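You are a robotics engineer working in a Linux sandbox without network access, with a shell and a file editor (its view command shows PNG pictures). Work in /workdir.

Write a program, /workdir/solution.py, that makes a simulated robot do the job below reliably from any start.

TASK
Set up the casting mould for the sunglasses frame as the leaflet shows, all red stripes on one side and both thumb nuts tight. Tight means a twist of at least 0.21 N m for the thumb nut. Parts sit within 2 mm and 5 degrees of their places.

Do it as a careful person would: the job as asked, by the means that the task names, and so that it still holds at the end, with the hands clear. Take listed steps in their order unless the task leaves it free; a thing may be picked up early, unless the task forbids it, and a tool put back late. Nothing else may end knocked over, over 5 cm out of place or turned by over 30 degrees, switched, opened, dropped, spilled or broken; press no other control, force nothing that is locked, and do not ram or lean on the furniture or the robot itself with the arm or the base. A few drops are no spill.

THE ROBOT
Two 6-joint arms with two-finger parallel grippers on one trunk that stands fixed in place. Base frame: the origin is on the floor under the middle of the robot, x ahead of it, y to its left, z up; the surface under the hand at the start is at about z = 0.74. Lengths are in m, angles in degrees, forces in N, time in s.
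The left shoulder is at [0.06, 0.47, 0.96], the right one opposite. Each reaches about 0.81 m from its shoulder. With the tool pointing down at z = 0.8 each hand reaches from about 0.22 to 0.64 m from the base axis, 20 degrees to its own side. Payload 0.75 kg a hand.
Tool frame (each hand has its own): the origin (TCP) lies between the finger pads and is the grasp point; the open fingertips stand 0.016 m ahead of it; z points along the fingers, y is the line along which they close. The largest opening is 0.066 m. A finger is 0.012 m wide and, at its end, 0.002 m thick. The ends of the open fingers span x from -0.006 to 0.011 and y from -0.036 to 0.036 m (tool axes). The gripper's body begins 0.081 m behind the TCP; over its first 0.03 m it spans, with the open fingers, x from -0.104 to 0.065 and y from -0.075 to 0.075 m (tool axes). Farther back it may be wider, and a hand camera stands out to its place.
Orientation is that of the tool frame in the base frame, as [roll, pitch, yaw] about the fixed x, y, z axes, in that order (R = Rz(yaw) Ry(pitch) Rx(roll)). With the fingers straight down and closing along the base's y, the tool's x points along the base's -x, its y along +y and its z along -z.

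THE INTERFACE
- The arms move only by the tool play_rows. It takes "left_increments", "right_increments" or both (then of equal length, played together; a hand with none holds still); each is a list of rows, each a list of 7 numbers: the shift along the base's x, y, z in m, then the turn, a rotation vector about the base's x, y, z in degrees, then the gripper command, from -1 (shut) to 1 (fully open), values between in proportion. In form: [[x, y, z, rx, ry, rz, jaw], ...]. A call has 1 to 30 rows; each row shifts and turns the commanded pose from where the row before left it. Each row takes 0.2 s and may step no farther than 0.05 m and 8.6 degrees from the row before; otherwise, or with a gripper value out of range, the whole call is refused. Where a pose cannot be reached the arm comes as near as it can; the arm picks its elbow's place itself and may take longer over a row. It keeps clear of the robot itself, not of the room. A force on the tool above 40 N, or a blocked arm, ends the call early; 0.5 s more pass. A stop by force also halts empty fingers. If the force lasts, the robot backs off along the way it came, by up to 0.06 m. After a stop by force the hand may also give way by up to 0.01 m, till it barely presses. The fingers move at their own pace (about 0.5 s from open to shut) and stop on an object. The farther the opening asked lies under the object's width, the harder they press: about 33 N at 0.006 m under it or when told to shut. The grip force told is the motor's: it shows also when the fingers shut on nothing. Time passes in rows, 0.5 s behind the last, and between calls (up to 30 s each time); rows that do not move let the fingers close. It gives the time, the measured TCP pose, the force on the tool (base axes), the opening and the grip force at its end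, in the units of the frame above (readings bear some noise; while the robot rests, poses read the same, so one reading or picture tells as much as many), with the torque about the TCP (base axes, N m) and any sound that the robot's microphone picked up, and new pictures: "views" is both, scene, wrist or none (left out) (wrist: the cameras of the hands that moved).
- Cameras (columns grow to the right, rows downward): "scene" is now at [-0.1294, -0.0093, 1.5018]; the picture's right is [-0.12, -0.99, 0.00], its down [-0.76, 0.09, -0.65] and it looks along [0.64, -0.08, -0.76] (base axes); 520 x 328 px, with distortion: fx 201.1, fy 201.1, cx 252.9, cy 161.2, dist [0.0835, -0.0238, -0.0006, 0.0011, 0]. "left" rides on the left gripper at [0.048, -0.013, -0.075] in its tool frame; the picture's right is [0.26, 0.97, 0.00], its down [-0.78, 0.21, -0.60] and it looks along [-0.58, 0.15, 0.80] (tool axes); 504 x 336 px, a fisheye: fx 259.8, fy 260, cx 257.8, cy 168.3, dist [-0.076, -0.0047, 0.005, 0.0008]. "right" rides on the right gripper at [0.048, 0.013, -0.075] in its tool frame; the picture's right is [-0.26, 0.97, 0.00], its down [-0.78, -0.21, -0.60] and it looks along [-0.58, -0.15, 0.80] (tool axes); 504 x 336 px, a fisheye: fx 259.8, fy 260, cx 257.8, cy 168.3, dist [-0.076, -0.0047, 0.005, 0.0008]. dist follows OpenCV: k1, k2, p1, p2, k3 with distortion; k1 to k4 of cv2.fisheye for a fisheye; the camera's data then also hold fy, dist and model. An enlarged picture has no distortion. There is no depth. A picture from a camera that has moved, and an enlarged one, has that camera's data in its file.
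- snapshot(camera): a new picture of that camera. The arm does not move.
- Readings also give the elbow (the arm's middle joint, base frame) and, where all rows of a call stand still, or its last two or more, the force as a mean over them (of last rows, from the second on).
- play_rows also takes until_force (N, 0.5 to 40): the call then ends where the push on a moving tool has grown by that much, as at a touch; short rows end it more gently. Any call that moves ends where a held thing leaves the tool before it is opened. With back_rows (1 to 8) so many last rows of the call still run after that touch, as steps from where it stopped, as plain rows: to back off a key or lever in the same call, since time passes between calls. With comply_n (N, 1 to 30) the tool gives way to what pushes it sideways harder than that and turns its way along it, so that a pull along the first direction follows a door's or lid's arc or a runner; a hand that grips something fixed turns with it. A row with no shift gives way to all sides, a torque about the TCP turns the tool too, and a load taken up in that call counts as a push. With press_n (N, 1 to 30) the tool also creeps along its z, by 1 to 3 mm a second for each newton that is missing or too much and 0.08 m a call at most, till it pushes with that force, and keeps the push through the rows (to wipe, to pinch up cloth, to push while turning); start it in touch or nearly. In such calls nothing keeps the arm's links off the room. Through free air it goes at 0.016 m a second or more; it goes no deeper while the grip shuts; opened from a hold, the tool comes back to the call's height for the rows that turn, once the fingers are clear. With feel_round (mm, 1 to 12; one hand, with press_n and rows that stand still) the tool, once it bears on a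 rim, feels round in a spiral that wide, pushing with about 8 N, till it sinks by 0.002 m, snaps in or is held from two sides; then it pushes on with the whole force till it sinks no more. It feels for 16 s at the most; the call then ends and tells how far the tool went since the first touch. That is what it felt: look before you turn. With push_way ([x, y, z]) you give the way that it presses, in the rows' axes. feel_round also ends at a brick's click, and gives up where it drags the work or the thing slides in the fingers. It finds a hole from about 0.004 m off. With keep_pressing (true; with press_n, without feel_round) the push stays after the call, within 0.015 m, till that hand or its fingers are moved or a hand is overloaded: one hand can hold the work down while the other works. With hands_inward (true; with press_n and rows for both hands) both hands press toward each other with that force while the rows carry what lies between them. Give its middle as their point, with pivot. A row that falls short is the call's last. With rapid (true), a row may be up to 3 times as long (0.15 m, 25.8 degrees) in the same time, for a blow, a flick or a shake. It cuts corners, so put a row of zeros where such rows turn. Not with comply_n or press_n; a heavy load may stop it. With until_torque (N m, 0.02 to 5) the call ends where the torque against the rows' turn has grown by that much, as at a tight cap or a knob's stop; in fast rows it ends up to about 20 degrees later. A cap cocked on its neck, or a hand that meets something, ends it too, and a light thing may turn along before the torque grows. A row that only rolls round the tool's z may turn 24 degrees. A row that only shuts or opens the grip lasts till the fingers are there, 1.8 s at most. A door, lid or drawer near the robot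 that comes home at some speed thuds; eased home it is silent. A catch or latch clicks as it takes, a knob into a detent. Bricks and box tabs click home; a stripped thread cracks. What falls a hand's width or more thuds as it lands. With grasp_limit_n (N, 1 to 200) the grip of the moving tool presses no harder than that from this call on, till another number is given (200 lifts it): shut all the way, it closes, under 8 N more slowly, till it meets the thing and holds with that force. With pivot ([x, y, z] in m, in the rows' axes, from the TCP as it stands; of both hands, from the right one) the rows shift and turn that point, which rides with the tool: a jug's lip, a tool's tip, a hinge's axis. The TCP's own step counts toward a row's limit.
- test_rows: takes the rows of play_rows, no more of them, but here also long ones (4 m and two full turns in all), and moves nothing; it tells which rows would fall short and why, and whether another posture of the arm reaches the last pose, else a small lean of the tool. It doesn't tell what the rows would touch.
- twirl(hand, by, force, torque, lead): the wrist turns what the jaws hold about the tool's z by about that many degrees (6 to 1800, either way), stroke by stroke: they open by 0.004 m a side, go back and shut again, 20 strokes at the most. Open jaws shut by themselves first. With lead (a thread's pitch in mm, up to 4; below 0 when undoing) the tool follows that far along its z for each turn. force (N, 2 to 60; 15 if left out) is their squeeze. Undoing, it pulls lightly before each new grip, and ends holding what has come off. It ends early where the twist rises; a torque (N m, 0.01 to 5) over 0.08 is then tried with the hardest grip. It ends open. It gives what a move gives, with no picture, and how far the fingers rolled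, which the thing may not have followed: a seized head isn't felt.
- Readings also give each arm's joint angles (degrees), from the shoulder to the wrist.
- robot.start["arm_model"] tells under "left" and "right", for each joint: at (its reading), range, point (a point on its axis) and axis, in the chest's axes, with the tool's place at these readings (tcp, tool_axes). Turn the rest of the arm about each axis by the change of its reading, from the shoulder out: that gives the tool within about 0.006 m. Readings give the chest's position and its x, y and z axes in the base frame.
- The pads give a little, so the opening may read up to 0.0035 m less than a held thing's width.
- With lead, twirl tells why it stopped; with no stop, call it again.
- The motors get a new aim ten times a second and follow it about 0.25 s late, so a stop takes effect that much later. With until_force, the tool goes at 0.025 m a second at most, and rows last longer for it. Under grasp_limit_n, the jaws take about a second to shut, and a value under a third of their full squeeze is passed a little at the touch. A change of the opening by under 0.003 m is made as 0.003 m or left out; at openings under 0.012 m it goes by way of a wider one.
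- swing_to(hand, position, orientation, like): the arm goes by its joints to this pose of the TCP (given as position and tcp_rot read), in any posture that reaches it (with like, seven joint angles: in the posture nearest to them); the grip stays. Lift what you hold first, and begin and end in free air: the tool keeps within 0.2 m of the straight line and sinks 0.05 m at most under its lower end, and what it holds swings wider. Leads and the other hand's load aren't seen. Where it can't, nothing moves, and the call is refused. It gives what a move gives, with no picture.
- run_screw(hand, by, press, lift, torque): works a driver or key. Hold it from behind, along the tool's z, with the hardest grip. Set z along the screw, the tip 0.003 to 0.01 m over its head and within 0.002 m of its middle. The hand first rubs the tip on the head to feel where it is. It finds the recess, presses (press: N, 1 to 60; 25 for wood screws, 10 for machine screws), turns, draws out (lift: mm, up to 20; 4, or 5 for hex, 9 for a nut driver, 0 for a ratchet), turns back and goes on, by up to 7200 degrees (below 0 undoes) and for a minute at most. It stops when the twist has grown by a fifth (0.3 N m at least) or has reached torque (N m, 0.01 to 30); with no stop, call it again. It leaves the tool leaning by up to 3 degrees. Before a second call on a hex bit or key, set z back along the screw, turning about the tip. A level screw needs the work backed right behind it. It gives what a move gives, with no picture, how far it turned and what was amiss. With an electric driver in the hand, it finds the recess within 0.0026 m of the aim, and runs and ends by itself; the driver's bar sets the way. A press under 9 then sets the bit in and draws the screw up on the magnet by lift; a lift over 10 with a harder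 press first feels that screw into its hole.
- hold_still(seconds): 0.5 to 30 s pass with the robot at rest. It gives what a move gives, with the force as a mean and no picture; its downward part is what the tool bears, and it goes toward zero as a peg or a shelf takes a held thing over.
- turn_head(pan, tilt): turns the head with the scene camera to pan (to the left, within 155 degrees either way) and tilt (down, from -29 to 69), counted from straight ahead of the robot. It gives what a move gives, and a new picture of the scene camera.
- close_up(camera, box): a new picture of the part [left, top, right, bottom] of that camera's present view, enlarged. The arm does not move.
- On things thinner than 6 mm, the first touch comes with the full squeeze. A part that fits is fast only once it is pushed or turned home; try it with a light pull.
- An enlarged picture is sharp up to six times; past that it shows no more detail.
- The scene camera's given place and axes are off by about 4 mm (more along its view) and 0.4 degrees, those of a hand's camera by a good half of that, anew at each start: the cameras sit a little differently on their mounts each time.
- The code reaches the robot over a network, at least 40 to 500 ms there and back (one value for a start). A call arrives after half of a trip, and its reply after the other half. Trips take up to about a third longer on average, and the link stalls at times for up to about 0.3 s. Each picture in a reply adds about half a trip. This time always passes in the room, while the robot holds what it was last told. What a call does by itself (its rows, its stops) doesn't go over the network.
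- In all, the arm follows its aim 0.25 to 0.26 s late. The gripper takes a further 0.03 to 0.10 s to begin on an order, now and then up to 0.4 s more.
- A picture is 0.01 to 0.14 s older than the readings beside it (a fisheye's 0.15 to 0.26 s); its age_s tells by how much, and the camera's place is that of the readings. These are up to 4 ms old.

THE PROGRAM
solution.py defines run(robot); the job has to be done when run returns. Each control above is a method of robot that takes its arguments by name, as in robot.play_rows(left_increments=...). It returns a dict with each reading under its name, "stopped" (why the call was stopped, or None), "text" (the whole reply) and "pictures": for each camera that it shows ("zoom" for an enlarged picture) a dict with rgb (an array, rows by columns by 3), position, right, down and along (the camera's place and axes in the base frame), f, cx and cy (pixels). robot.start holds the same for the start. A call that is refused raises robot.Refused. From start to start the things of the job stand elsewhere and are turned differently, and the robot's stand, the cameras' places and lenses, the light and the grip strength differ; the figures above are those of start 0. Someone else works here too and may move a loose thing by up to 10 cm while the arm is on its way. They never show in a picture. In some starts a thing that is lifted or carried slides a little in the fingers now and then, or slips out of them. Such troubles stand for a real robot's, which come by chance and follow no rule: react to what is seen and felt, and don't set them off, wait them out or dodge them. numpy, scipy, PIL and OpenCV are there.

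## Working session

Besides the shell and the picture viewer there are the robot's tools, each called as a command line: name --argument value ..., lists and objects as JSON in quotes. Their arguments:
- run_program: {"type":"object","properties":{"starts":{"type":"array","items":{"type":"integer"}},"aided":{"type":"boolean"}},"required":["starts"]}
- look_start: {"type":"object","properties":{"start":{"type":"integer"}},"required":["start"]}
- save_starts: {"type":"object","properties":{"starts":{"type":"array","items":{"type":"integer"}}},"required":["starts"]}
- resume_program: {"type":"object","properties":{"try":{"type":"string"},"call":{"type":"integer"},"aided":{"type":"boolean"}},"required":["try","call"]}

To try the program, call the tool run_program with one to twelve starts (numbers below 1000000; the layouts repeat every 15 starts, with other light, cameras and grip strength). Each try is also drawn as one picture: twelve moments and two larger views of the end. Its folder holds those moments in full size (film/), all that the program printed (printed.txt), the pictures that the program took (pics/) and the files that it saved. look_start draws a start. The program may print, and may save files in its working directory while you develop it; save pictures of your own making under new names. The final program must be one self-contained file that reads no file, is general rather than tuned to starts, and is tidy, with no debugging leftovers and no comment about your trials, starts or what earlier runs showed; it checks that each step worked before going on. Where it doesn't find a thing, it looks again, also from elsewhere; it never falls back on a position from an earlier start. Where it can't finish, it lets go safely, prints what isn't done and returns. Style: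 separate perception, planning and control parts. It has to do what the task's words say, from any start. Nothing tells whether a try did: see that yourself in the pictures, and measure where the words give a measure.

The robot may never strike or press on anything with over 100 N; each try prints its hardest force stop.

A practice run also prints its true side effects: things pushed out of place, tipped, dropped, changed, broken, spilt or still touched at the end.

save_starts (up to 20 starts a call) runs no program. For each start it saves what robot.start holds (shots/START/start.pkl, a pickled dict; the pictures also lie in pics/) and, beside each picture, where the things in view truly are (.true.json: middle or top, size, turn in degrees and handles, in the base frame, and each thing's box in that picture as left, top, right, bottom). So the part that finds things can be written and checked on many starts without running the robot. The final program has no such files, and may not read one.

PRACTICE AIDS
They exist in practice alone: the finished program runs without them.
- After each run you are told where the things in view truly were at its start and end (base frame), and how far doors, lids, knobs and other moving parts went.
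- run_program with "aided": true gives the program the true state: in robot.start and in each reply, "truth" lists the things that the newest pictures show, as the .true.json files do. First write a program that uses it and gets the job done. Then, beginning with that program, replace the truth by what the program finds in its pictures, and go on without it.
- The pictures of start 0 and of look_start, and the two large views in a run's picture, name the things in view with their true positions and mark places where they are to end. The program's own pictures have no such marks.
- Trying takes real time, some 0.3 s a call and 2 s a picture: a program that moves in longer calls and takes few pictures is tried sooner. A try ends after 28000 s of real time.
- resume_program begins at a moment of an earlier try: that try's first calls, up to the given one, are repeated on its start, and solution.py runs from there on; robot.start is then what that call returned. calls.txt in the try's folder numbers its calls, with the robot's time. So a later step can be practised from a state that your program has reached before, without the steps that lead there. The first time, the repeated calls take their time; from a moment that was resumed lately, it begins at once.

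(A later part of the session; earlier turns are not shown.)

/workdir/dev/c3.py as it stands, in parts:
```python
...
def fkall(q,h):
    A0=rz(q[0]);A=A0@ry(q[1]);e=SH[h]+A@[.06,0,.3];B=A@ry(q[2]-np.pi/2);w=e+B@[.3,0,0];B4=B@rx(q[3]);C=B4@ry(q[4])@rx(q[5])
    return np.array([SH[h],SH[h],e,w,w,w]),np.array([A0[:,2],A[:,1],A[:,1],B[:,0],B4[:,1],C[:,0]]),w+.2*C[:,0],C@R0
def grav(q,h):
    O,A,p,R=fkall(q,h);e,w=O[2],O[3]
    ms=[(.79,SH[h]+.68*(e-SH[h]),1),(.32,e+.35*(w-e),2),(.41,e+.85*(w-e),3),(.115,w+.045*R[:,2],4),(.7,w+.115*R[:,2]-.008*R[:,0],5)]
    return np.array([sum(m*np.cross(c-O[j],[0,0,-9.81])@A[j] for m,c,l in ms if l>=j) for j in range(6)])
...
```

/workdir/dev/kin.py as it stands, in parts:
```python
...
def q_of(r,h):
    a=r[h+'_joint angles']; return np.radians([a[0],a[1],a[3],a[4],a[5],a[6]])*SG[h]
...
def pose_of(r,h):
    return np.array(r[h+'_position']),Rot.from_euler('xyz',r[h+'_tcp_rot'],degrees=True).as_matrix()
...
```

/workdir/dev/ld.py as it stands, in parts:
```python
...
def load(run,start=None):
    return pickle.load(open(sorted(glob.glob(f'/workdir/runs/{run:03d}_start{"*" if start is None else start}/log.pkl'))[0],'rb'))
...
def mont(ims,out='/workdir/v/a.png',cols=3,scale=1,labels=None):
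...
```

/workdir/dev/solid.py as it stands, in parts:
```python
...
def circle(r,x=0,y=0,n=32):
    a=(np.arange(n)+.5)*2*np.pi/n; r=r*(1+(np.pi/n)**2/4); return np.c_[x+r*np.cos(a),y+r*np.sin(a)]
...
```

run_program --starts '[12]'

```text
start 12: the program crashed; ended at 247 s after 263 calls; force stops 0; side effects: none; picture: runs/009_start12/film.png
truly, at the start (base frame, m): cavity plate middle [0.504, 0.232, 0.766], turned -101.0 degrees; cover plate middle [0.599, 0.212, 0.765], turned -101.0 degrees; clamp bar middle [0.678, 0.197, 0.763], turned -101.0 degrees; blue lens core middle [0.457, -0.449, 0.763], turned -90.0 degrees; yellow lens core middle [0.462, -0.315, 0.763], turned -176.0 degrees; nose core middle [0.501, -0.228, 0.75], turned 140.0 degrees; vent riser middle [0.637, -0.297, 0.767], turned -90.0 degrees; thick washer middle [0.571, -0.339, 0.761], turned -90.0 degrees; vent riser middle [0.681, -0.499, 0.762], turned 101.0 degrees; pouring funnel middle [0.557, -0.524, 0.752], turned -6.0 degrees; thumb nut middle [0.633, -0.456, 0.759], turned -110.0 degrees; thumb nut middle [0.413, -0.389, 0.75], turned 91.0 degrees; bolster plate middle [0.579, -0.095, 0.775], turned -90.0 degrees; right mould parts board middle [0.549, -0.375, 0.751], turned -90.0 degrees; left mould parts board middle [0.588, 0.215, 0.749], turned -101.0 degrees
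truly, at the end (base frame, m): cavity plate middle [0.504, 0.232, 0.766], turned -101.0 degrees; cover plate middle [0.599, 0.212, 0.765], turned -101.0 degrees; clamp bar middle [0.678, 0.197, 0.763], turned -101.0 degrees; blue lens core middle [0.457, -0.449, 0.763], turned -90.0 degrees; yellow lens core middle [0.462, -0.315, 0.763], turned -176.0 degrees; nose core middle [0.501, -0.228, 0.75], turned 140.0 degrees; hinge insert middle [0.637, -0.235, 0.745], turned 115.0 degrees; thick washer middle [0.571, -0.283, 0.761], turned -90.0 degrees; vent riser middle [0.637, -0.297, 0.767], turned -90.0 degrees; hinge insert middle [0.581, -0.242, 0.751], turned -127.0 degrees; thick washer middle [0.571, -0.339, 0.761], turned -90.0 degrees; pouring funnel middle [0.557, -0.524, 0.752], turned -6.0 degrees; thumb nut middle [0.633, -0.456, 0.759], turned -110.0 degrees; thumb nut middle [0.413, -0.389, 0.75], turned 91.0 degrees; bolster plate middle [0.579, -0.095, 0.775], turned -90.0 degrees; right mould parts board middle [0.549, -0.375, 0.751], turned -90.0 degrees
Traceback (most recent call last):
  File "solution.py", line 5, in run
    try: body(s)
         ~~~~^^^
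  File "solution.py", line 25, in body
    jrows(s,h,[q1+A*(-1)**i*(1-i/12) for i in range(13)],'dither')
    ~~~~~^^^^^^^^^^^^^^^^^^^^^^^^^^^^^^^^^^^^^^^^^^^^^^^^^^^^^^^^^
  File "solution.py", line 12, in jrows
    return s.call('play_rows',tag=tag,**{h+'_increments':rows})
           ~~~~~~^^^^^^^^^^^^^^^^^^^^^^^^^^^^^^^^^^^^^^^^^^^^^^
  File "/workdir/dev/h.py", line 10, in call
    r=getattr(s.robot,name)(**kw)
Refused: row 2 steps farther than a row can; nothing moved
```

```bash
cd /workdir/dev; python3 -c "import matplotlib" ; cat >> ld.py <<'EOF'
def plot(series,W=520,Hh=300,title=''):
    im=np.full((Hh,W,3),255,np.uint8);X=np.concatenate([s[0] for s in series]);Y=np.concatenate([s[1] for s in series])
    x0,x1,y0,y1=X.min(),X.max()+1e-9,Y.min(),Y.max()+1e-9
    cols=[(220,0,0),(0,140,0),(0,0,220),(200,120,0),(160,0,160),(0,150,150)]
    for k,(x,y) in enumerate(series):
        p=np.c_[10+(np.array(x)-x0)/(x1-x0)*(W-20),Hh-10-(np.array(y)-y0)/(y1-y0)*(Hh-35)].astype(np.int32)
        cv2.polylines(im,[p],False,cols[k%6],1)
        for a in p: cv2.circle(im,tuple(map(int,a)),1,cols[k%6],-1)
    cv2.putText(im,'%s x %.3g..%.3g y %.3g..%.3g'%(title,x0,x1,y0,y1),(4,14),0,.42,(0,0,0));return im
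EOF
cat > c4.py <<'EOF'
from ld import *; from fit import *; from c3 import fkall,grav
def qest(r,h):
    q0=q_of(r,h);q=q0.copy();p,R=pose_of(r,h);el=np.array(r[h+'_elbow'])
    for it in range(2):
        O,A,pp,RR=fkall(q,h);Jv=np.cross(A,pp-O).T;Je=np.cross(A,O[2]-O).T*[1,1,0,0,0,0]
        J=np.vstack([Jv/1e-4,Je/1e-4,A.T/1.7e-3,np.eye(6)/1.7e-3]);e=np.r_[(p-pp)/1e-4,(el-O[2])/1e-4,Rot.from_matrix(R@RR.T).as_rotvec()/1.7e-3,(q0-q)/1.7e-3]
        q=q+np.linalg.lstsq(J,e,rcond=None)[0]
    return q,e
def tau(r,h,q):
    O,A,pp,RR=fkall(q,h);return np.cross(A,pp-O)@r[h+'_contact_force']+A@r[h+'_ft_torque']
if __name__=='__main__':
    L=load(9);h='right';ims=[]
    for j in range(5):
        E=[e for e in L if e.get('tag')=='j%d'%j]
        Q=np.array([qest(e['r'],h)[0] for e in E]);C=np.array([ik(*e['cmd'][h],h) for e in E]);Tq=np.array([tau(e['r'],h,q) for e,q in zip(E,Q)])
        ims.append(plot([(np.degrees(C[:,j]),np.degrees(Q[:,j]))],title='j%d'%j))
        k=np.polyfit((C-Q)[:,j],Tq[:,j],1);print(j,'kp',k,'zero at cmd-q',np.degrees(-k[1]/k[0]),'res',np.std(Tq[:,j]-np.polyval(k,(C-Q)[:,j])),'tau range',Tq[:,j].min(),Tq[:,j].max(),qest(E[3]['r'],h)[1])
    print(grav(Q[0],h))
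    for e in L:
        if e.get('tag')=='dither': q=qest(e['r'],h)[0];print(np.degrees(q-ik(*e['cmd'][h],h)),(pose_of(e['r'],h)[0]-e['cmd'][h][0])*1e3)
    mont(ims)
EOF
python3 c4.py
```

```text
0 kp [-93.46   0.1 ] zero at cmd-q 0.0590470369530315 res 0.35742950169685944 tau range -0.805258998486541 1.1359977480632522 [ 0.09 -0.35 -0.1  -2.66 -0.9  -2.22  0.61 -0.22 -0.67 -0.04  1.43 -0.89  0.3  -0.07 -0.73]
1 kp [-55.97   0.26] zero at cmd-q 0.26646935268210403 res 0.9042060692184161 tau range -2.027832016004593 2.9359313050103513 [-1.06 -0.08  0.8  -0.05 -2.39 -3.45 -0.4  -1.28 -0.27  0.89  0.26  0.47 -0.75 -1.45  0.03]
2 kp [-400.85   -8.06] zero at cmd-q -1.1515657953757736 res 2.51768196868592 tau range -3.755900018145574 4.709462666434507 [-1.16  0.13  0.55  0.82 -2.42 -2.    0.19 -1.32  0.22  0.44  1.17 -0.2  -1.56 -1.06  0.39]
3 kp [-16.23  -0.1 ] zero at cmd-q -0.36076406477214606 res 0.07930990007067656 tau range -0.21357150497474656 0.25975372487031 [-1.37  0.17  0.69  1.12 -2.54 -2.15 -0.26 -1.79 -0.12  0.36  1.21 -0.07 -1.52 -1.31  0.22]
4 kp [-116.26    0.97] zero at cmd-q 0.47675366326257107 res 0.8914032995558697 tau range -1.8644747934320585 2.2665685561090276 [-0.9  -0.21  0.7   0.9  -0.7  -1.16  0.01 -1.23 -0.42  0.55  0.94  0.35 -0.6  -1.2  -0.21]
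[ 0.    8.    3.69  0.    0.26 -0.  ]Traceback (most recent call last):
  File "<string>", line 1, in <module>
    import matplotlib
ModuleNotFoundError: No module named 'matplotlib'
```

View /workdir/v/a.png

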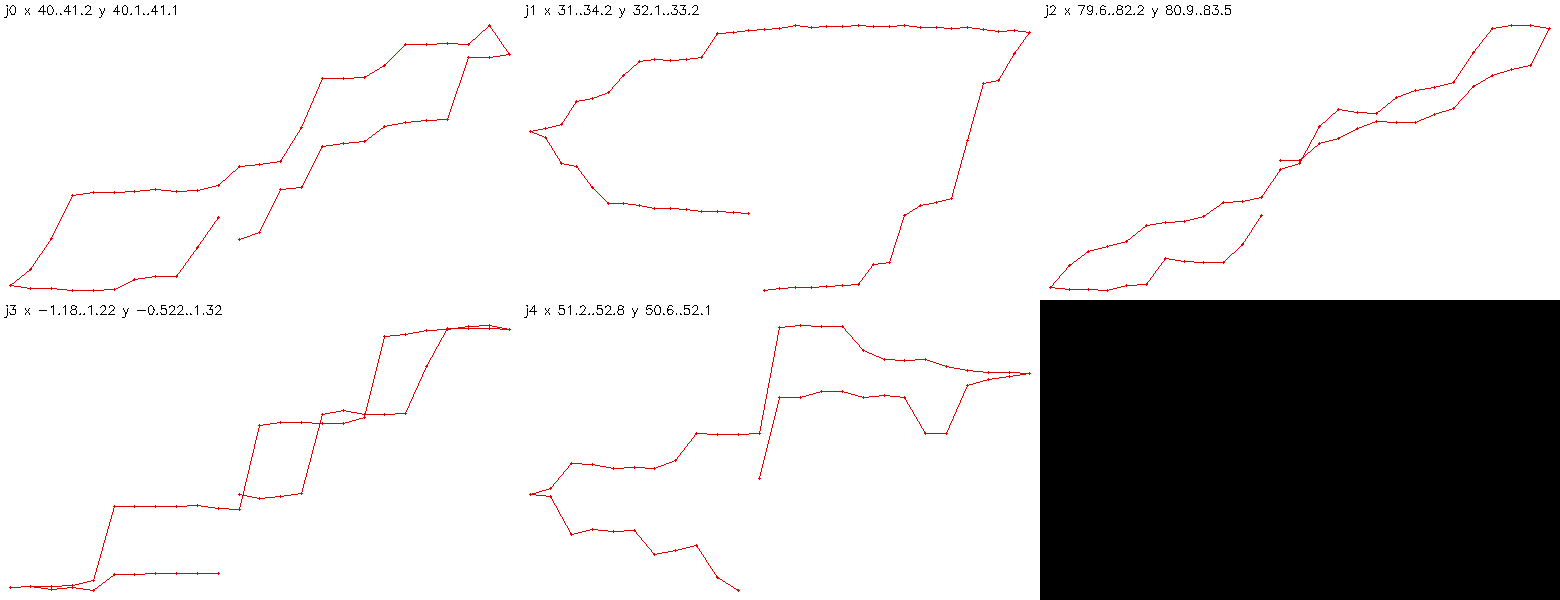

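```bash
cd /workdir/dev; cat > c5.py <<'EOF'
from c4 import *
np.set_printoptions(precision=2,suppress=True,linewidth=220)
L=load(9);h='right'
for j,sl in((0,slice(0,26)),(3,slice(0,26)),(4,slice(0,26))):
    E=[e for e in L if e.get('tag')=='j%d'%j][sl]
    C0=ik(*E[0]['cmd'][h],h)
    for e in E:
        q=qest(e['r'],h)[0];c=ik(*e['cmd'][h],h)
        print(j,'%.2f'%np.degrees(c-C0)[j],np.degrees(q-C0),tau(e['r'],h,q),'%.1f'%e['r']['time'])
EOF
python3 c5.py
```

```text
0 0.00 [-0.27 -0.83  1.6   0.27 -0.67 -0.26] [-0.49  1.35  5.23 -0.06  3.09  0.06] 8.3
0 0.05 [-0.25 -0.82  1.59  0.31 -0.71 -0.31] [-0.61  0.66  3.25 -0.1   2.    0.03] 9.3
0 0.10 [-0.09 -0.86  1.68  0.23 -0.84 -0.26] [-0.8   0.83  3.98 -0.17  2.38  0.01] 10.2
0 0.15 [-0.08 -0.85  1.65  0.25 -0.85 -0.26] [-0.13  0.68  3.73  0.02  2.27  0.02] 11.1
0 0.20 [ 0.06 -0.79  1.57  0.2  -0.8  -0.07] [ 0.02 -0.07  1.86  0.09  1.39  0.02] 12.0
0 0.25 [ 0.08 -0.79  1.58  0.22 -0.82 -0.07] [-0.42  0.22  2.74 -0.06  1.76  0.02] 12.9
0 0.30 [ 0.08 -0.78  1.58  0.22 -0.83 -0.12] [-0.81  0.28  2.64 -0.16  1.67  0.05] 13.8
0 0.35 [ 0.13 -0.77  1.56  0.28 -0.86  0.04] [-0.15 -0.29  0.63  0.05  0.55  0.05] 14.8
0 0.40 [ 0.15 -0.77  1.59  0.32 -0.9   0.03] [0.02 0.02 2.36 0.08 1.59 0.02] 15.7
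0 0.45 [ 0.16 -0.75  1.48  0.42 -0.69 -0.29] [-0.55  1.54  5.04 -0.21  2.91 -0.02] 16.6
0 0.50 [ 0.16 -0.75  1.45  0.43 -0.66 -0.29] [-0.12  1.11  4.21 -0.09  2.45  0.01] 17.5
0 0.55 [ 0.38 -0.7   1.3   0.36 -0.44 -0.26] [-0.51  0.88  4.39 -0.21  2.65 -0.03] 18.4
0 0.60 [ 0.38 -0.59  1.09  0.44 -0.1  -0.28] [-0.19  1.73  5.13 -0.07  2.91 -0.03] 19.4
0 0.65 [ 0.4  -0.59  1.06  0.45 -0.09 -0.33] [-0.17  0.91  4.3  -0.08  2.59 -0.04] 20.3
0 0.60 [ 0.5  -0.64  1.06  0.24 -0.17 -0.16] [-0.38  1.4   5.14 -0.13  3.01 -0.04] 21.2
0 0.55 [ 0.43 -0.57  0.95  0.43 -0.08 -0.31] [-0.53 -0.56  1.36 -0.21  1.18 -0.05] 22.1
0 0.50 [ 0.43 -0.57  0.95  0.44 -0.1  -0.31] [ 0.2  -0.12  2.04  0.04  1.5  -0.01] 23.0
0 0.45 [ 0.43 -0.57  0.96  0.44 -0.13 -0.31] [-0.11 -0.59  1.69 -0.06  1.43  0.  ] 23.9
0 0.40 [ 0.43 -0.56  0.97  0.44 -0.15 -0.31] [ 0.52 -0.76  0.3   0.09  0.54 -0.02] 24.8
0 0.35 [ 0.35 -0.55  0.98  0.32 -0.22 -0.41] [ 0.99 -0.26  1.01  0.18  0.91 -0.07] 25.7
0 0.30 [ 0.31 -0.55  0.99  0.32 -0.24 -0.48] [ 0.34 -2.25 -2.18  0.03 -0.63 -0.03] 26.6
0 0.25 [ 0.31 -0.54  1.03  0.31 -0.26 -0.48] [ 0.43 -1.88 -1.73  0.1  -0.42 -0.  ] 27.6
0 0.20 [ 0.31 -0.54  1.15  0.31 -0.45 -0.48] [ 0.14 -2.36 -2.77  0.   -0.96 -0.01] 28.7
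0 0.15 [ 0.13 -0.47  1.32  0.31 -0.69 -0.37] [ 1.14 -0.62 -0.56  0.18 -0.05 -0.1 ] 29.6
0 0.10 [ 0.01 -0.54  1.47  0.53 -0.91 -0.49] [ 0.49 -2.05 -2.93  0.09 -1.2  -0.03] 30.5
0 0.05 [-0.   -0.54  1.52  0.51 -0.94 -0.5 ] [ 0.64 -0.99 -0.69  0.12 -0.04 -0.03] 31.4
3 0.00 [-0.08 -0.02  0.98  0.22 -0.68 -0.25] [ 0.36 -1.98 -3.35 -0.   -1.54 -0.08] 159.6
3 0.10 [-0.09 -0.03  1.12  0.19 -0.68 -0.25] [-0.57 -1.74 -3.41 -0.21 -1.66 -0.05] 160.6
3 0.20 [-0.08 -0.03  1.34  0.21 -0.72 -0.25] [-0.09 -1.28 -3.49 -0.12 -1.86 -0.07] 161.5
3 0.30 [-0.07 -0.03  1.37  0.23 -0.73 -0.25] [-0.2  -1.46 -3.72 -0.1  -1.98 -0.01] 162.4
3 0.40 [-0.09 -0.04  1.4   0.78 -0.76 -0.48] [ 0.21 -0.85 -3.1  -0.01 -1.72 -0.03] 163.3
3 0.50 [-0.09 -0.04  1.43  0.8  -0.67 -0.25] [ 0.03  1.04  0.85 -0.02  0.06 -0.05] 164.2
3 0.60 [-0.09 -0.04  1.4   0.78 -0.64 -0.19] [-0.32  0.83  0.75 -0.17  0.09 -0.05] 165.1
3 0.70 [-0.09 -0.04  1.39  0.77 -0.54 -0.19] [-0.1   0.73  0.18 -0.1  -0.3  -0.05] 166.0
3 0.80 [-0.09 -0.05  1.38  0.78 -0.52 -0.14] [-0.53  0.41  0.18 -0.15 -0.08  0.  ] 166.9
3 0.90 [ 0.01 -0.08  1.45  1.11 -0.68 -0.25] [ 0.02  0.2   0.23 -0.    0.29  0.02] 167.8
3 1.00 [-0.07 -0.02  1.33  1.37 -0.56 -0.37] [ 0.08  0.31  0.19 -0.04  0.22 -0.  ] 168.7
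3 1.10 [-0.07 -0.02  1.33  1.37 -0.56 -0.37] [ 0.09  0.69  1.1  -0.03  0.67 -0.  ] 169.7
3 1.20 [-0.07 -0.02  1.31  1.37 -0.56 -0.37] [ 0.07  0.37  0.84 -0.07  0.58 -0.02] 170.6
3 1.30 [-0.08 -0.02  1.29  1.36 -0.56 -0.37] [-0.01 -0.51 -1.01 -0.03 -0.42  0.  ] 171.5
3 1.20 [-0.07 -0.02  1.3   1.4  -0.56 -0.43] [ 0.47 -0.55 -0.71  0.04 -0.19 -0.04] 172.4
3 1.10 [-0.07 -0.02  1.29  1.39 -0.57 -0.42] [-0.01 -0.19 -0.16 -0.11 -0.1  -0.05] 173.3
3 1.00 [-0.08 -0.02  1.29  1.37 -0.57 -0.42] [-0.01 -0.06 -0.   -0.06  0.12  0.  ] 174.2
3 0.90 [-0.09 -0.02  1.29  1.35 -0.57 -0.52] [ 0.18  1.21  2.55 -0.02  1.37 -0.01] 175.2
3 0.80 [-0.1  -0.02  1.28  1.33 -0.62 -0.52] [ 0.15  0.89  2.14 -0.03  1.2  -0.03] 176.1
3 0.70 [-0.11 -0.02  1.23  1.32 -0.59 -0.52] [ 0.19  1.07  2.66 -0.05  1.42 -0.03] 177.0
3 0.60 [-0.12 -0.02  1.22  0.75 -0.55 -0.35] [-0.14  1.78  3.85  0.04  1.99  0.05] 177.9
3 0.50 [-0.12 -0.02  1.2   0.71 -0.58 -0.33] [0.22 0.34 2.38 0.1  1.56 0.01] 178.8
3 0.40 [-0.12 -0.02  1.15  0.71 -0.55 -0.33] [-0.3   1.28  2.59 -0.07  1.39  0.02] 179.7
3 0.30 [-0.12 -0.02  1.14  0.72 -0.58 -0.33] [-0.2   1.15  2.34  0.04  1.25  0.07] 180.7
3 0.20 [-0.12 -0.02  1.12  0.72 -0.58 -0.33] [-0.25  1.51  2.47 -0.02  1.23  0.02] 181.6
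3 0.10 [-0.12 -0.02  1.12  0.7  -0.59 -0.33] [0.1  0.43 1.73 0.08 1.04 0.01] 182.5
4 0.00 [-0.08 -0.01  1.14 -0.21 -0.7  -0.23] [-0.04 -0.76 -2.09 -0.11 -1.27 -0.05] 203.4
4 0.07 [-0.08 -0.01  1.17  0.34 -0.25 -0.55] [ 0.39  0.51  1.03  0.04  0.42 -0.04] 204.3
4 0.14 [-0.09 -0.01  1.17  0.34 -0.25 -0.51] [ 0.35  0.49  0.75  0.    0.26 -0.07] 205.2
4 0.21 [-0.09 -0.    1.13  0.34 -0.21 -0.51] [ 0.28  0.5   1.16  0.02  0.63 -0.02] 206.3
4 0.28 [-0.1  -0.    1.13  0.32 -0.21 -0.51] [-0.16 -0.16 -0.57 -0.11 -0.26 -0.03] 207.2
4 0.35 [-0.1  -0.01  1.17  0.32 -0.25 -0.51] [ 0.13 -0.51 -1.04  0.01 -0.51 -0.01] 208.1
4 0.42 [-0.1  -0.01  1.17  0.32 -0.23 -0.51] [-0.27 -1.39 -3.02 -0.14 -1.52 -0.05] 209.1
4 0.49 [-0.1  -0.01  1.2   0.32 -0.25 -0.51] [ 0.64 -1.34 -2.34  0.08 -1.04 -0.05] 210.0
4 0.56 [-0.11  0.    1.46  0.31 -0.45 -0.51] [ 0.32 -1.41 -3.5   0.06 -1.81  0.01] 210.9
4 0.63 [-0.1  -0.    1.66  0.32 -0.45 -0.51] [ 0.48 -0.8  -3.27  0.07 -1.86 -0.03] 211.8
4 0.70 [-0.11 -0.02  1.7   0.41 -0.18 -0.54] [-0.03  1.29  0.92 -0.02  0.04  0.04] 212.7
4 0.77 [-0.11 -0.02  1.69  0.4  -0.14 -0.54] [ 0.59 -0.06 -0.86  0.06 -0.68 -0.07] 213.6
4 0.84 [-0.11 -0.02  1.68  0.4  -0.12 -0.54] [ 0.62  0.8  -0.09  0.12 -0.45 -0.02] 214.5
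4 0.91 [-0.12 -0.02  1.68  0.39 -0.11 -0.54] [-0.1  -0.84 -2.33 -0.07 -1.25 -0.02] 215.4
4 0.84 [-0.12 -0.02  1.7   0.38 -0.1  -0.54] [-0.58 -0.11 -0.98 -0.21 -0.6  -0.03] 216.3
4 0.77 [-0.12 -0.02  1.7   0.38 -0.1  -0.54] [ 0.33  1.21  1.87 -0.02  0.75 -0.06] 217.2
4 0.70 [-0.12 -0.03  1.67  0.39 -0.09 -0.54] [0.21 0.88 1.55 0.01 0.62 0.  ] 218.2
4 0.63 [-0.12 -0.03  1.65  0.39 -0.07 -0.54] [ 0.55  1.43  2.06  0.13  0.8  -0.02] 219.1
4 0.56 [-0.12 -0.03  1.6   0.39 -0.03 -0.54] [ 0.15  1.29  1.73 -0.01  0.66 -0.03] 220.0
4 0.49 [-0.12 -0.03  1.6   0.31 -0.03 -0.52] [0.11 0.9  0.73 0.1  0.2  0.02] 220.9
4 0.42 [-0.13 -0.03  1.59  0.31 -0.03 -0.52] [-0.81  1.41  2.34 -0.14  1.07  0.05] 221.8
4 0.35 [-0.12 -0.02  1.43  0.33  0.02 -0.52] [-0.31  2.23  4.47 -0.03  2.27  0.02] 222.7
4 0.28 [-0.12 -0.04  1.27  0.32  0.15 -0.52] [-0.38  2.14  4.31 -0.08  2.2   0.03] 223.6
4 0.21 [-0.11 -0.03  1.22  0.3   0.15 -0.51] [0.08 2.27 4.36 0.09 2.18 0.03] 224.5
4 0.14 [-0.12 -0.03  1.18  0.21  0.16 -0.43] [-0.37  0.32  1.35 -0.03  1.05  0.03] 225.4
4 0.07 [-0.11 -0.04  1.18  0.22  0.15 -0.43] [-0.32  0.65  1.67 -0.07  1.1  -0.02] 226.4
```

```bash
cd /workdir; ls; ls dev; ls runs; wc -l dev/*.py; cat dev/kin.py dev/h.py
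```

```text
dev
mont.py
pics
runs
shots
solution.py
start0
v
__pycache__
ba.py
c1.py
c2.py
c3.py
c4.py
c5.py
cal2.pkl
cal4.pkl
fit.py
h.py
kin.py
ld.py
solid.py
002_start1
003_start0
004_start0
004_start1
004_start2
004_start3
004_start4
004_start5
004_start6
004_start7
005_start10
005_start11
005_start12
005_start13
005_start14
005_start8
005_start9
006_start0
007_start0
008_start2
008_start4
009_start12
   62 dev/ba.py
   19 dev/c1.py
   10 dev/c2.py
   30 dev/c3.py
   21 dev/c4.py
    9 dev/c5.py
   68 dev/fit.py
   50 dev/h.py
   30 dev/kin.py
   26 dev/ld.py
   57 dev/solid.py
  382 total
import numpy as np
from scipy.spatial.transform import Rotation as Rot
def rx(a): c,s=np.cos(a),np.sin(a); return np.array([[1,0,0],[0,c,-s],[0,s,c]])
def ry(a): c,s=np.cos(a),np.sin(a); return np.array([[c,0,s],[0,1,0],[-s,0,c]])
def rz(a): c,s=np.cos(a),np.sin(a); return np.array([[c,-s,0],[s,c,0],[0,0,1]])
SH={'left':np.array([.06,.47,.96]),'right':np.array([.06,-.47,.96])}
SG={'left':np.array([-1,1,1,-1,1,-1.]),'right':np.ones(6)}
R0=np.array([[0,0,1.],[0,1,0],[-1,0,0]])
def q_of(r,h):
    a=r[h+'_joint angles']; return np.radians([a[0],a[1],a[3],a[4],a[5],a[6]])*SG[h]
def fk(q,h):
    A=rz(q[0])@ry(q[1]); p=SH[h]+A@[.06,0,.3]
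    B=A@ry(q[2]-np.pi/2); p=p+B@[.3,0,0]
    C=B@rx(q[3])@ry(q[4])@rx(q[5]); p=p+C@[.2,0,0]
    return p,C@R0
def ik(p,R,h,flip=False):
    w=p-.2*R[:,2]-SH[h]; q0=np.arctan2(w[1],w[0]); r=np.hypot(w[0],w[1]); d=np.hypot(r,w[2])
    l1=np.hypot(.06,.3);l2=.3
    if d>l1+l2: return None
    a=np.arccos((l1*l1+d*d-l2*l2)/(2*l1*d)); b=np.arccos((l1*l1+l2*l2-d*d)/(2*l1*l2))
    off=np.arctan2(.06,.3)
    q1=np.pi/2-np.arctan2(w[2],r)-a-off; q2=np.pi-b+off
    B=rz(q0)@ry(q1+q2-np.pi/2); M=B.T@R@R0.T
    q4=np.arccos(np.clip(M[0,0],-1,1)); q3=np.arctan2(M[1,0],-M[2,0]); q5=np.arctan2(M[0,1],M[0,2])
    return np.array([q0,q1,q2,q3,q4,q5])
def pose_of(r,h):
    return np.array(r[h+'_position']),Rot.from_euler('xyz',r[h+'_tcp_rot'],degrees=True).as_matrix()
DOWN=np.diag([-1.,1,-1])
def tool(head=0,tilt=0,spin=0):
    return rz(np.radians(head))@ry(-np.radians(tilt))@DOWN@rz(np.radians(spin))
import numpy as np, pickle, time
from kin import *
class H:
    def __init__(s,robot):
        s.robot=robot; s.r=robot.start; s.log=[]
        s.cmd={h:pose_of(s.r,h) for h in('left','right')}; s.jaw={'left':1,'right':1}
        s.log.append(dict(name='start',r=s.r,cmd=dict(s.cmd)))
    def call(s,name,tag='',**kw):
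        t=time.time()
        r=getattr(s.robot,name)(**kw)
        if 'left_position' in r: s.r=r
        s.log.append(dict(name=name,tag=tag,kw=kw,r=r,cmd=dict(s.cmd),dt=time.time()-t))
        return r
    def go(s,h,p=None,R=None,jaw=None,n=None,still=0,speed=.03,tag='',**kw):
        p0,R0_=s.cmd[h]
        p=p0 if p is None else np.array(p,float); R=R0_ if R is None else R
        if jaw is not None: s.jaw[h]=jaw
        rv=Rot.from_matrix(R@R0_.T).as_rotvec(degrees=True)
        n=n or max(1,int(np.ceil(max(np.linalg.norm(p-p0)/speed,np.linalg.norm(rv)/8))))
        rows=[list((p-p0)/n)+list(rv/n)+[s.jaw[h]]]*n+[[0]*6+[s.jaw[h]]]*still
        s.cmd[h]=(p,R)
        for i in range(0,len(rows),30):
            r=s.call('play_rows',tag=tag,**{h+'_increments':rows[i:i+30]},**kw)
        return r
    def snap(s,cam,tag=''): return s.call('snapshot',tag=tag,camera=cam)
    def zoom(s,cam,box,tag=''): return s.call('close_up',tag=tag,camera=cam,box=[int(round(b)) for b in box])
    def save(s,f='log.pkl'): pickle.dump(s.log,open(f,'wb'))
def project(c,P):
    d=np.atleast_2d(P)-c['position']; x=d@c['right'];y=d@c['down'];z=d@c['along']
    if c.get('model')=='fisheye':
        r=np.hypot(x,y)+1e-12; t=np.arctan2(r,z); k=c['dist']
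        td=t*(1+k[0]*t**2+k[1]*t**4+k[2]*t**6+k[3]*t**8)
        return np.stack([c['cx']+c['f']*td*x/r,c['cy']+c['fy']*td*y/r],-1)
    x=x/z;y=y/z
    if c.get('model')=='radial':
        k=c['dist'];r2=x*x+y*y;g=1+k[0]*r2+k[1]*r2*r2+k[4]*r2**3
        x,y=x*g+2*k[2]*x*y+k[3]*(r2+2*x*x),y*g+k[2]*(r2+2*y*y)+2*k[3]*x*y
    return np.stack([c['cx']+c['f']*x,c['cy']+c.get('fy',c['f'])*y],-1)
def cam_in_tool(r,h):
    c=r['pictures'][h]; p,R=pose_of(r,h)
    return R.T@(c['position']-p), R.T@np.stack([c['right'],c['down'],c['along']],1)
def zoom_at(s,cam,pic,P,hw,tag=''):
    u,v=project(pic,P)[0]; Hh,W=pic['rgb'].shape[:2]; hh=hw*Hh/W
    u=np.clip(u,hw,W-hw); v=np.clip(v,hh,Hh-hh)
    return s.zoom(cam,[u-hw,v-hh,u+hw,v+hh],tag)
def aim(s,h,P,R,dist,ray=None):
    """TCP position that puts P at dist along a ray (tool axes) from the camera"""
    t,Rc=cam_in_tool(s.robot.start,h)
    d=Rc[:,2] if ray is None else np.array(ray)/np.linalg.norm(ray)
    return np.array(P)-R@(t+d*dist)
```

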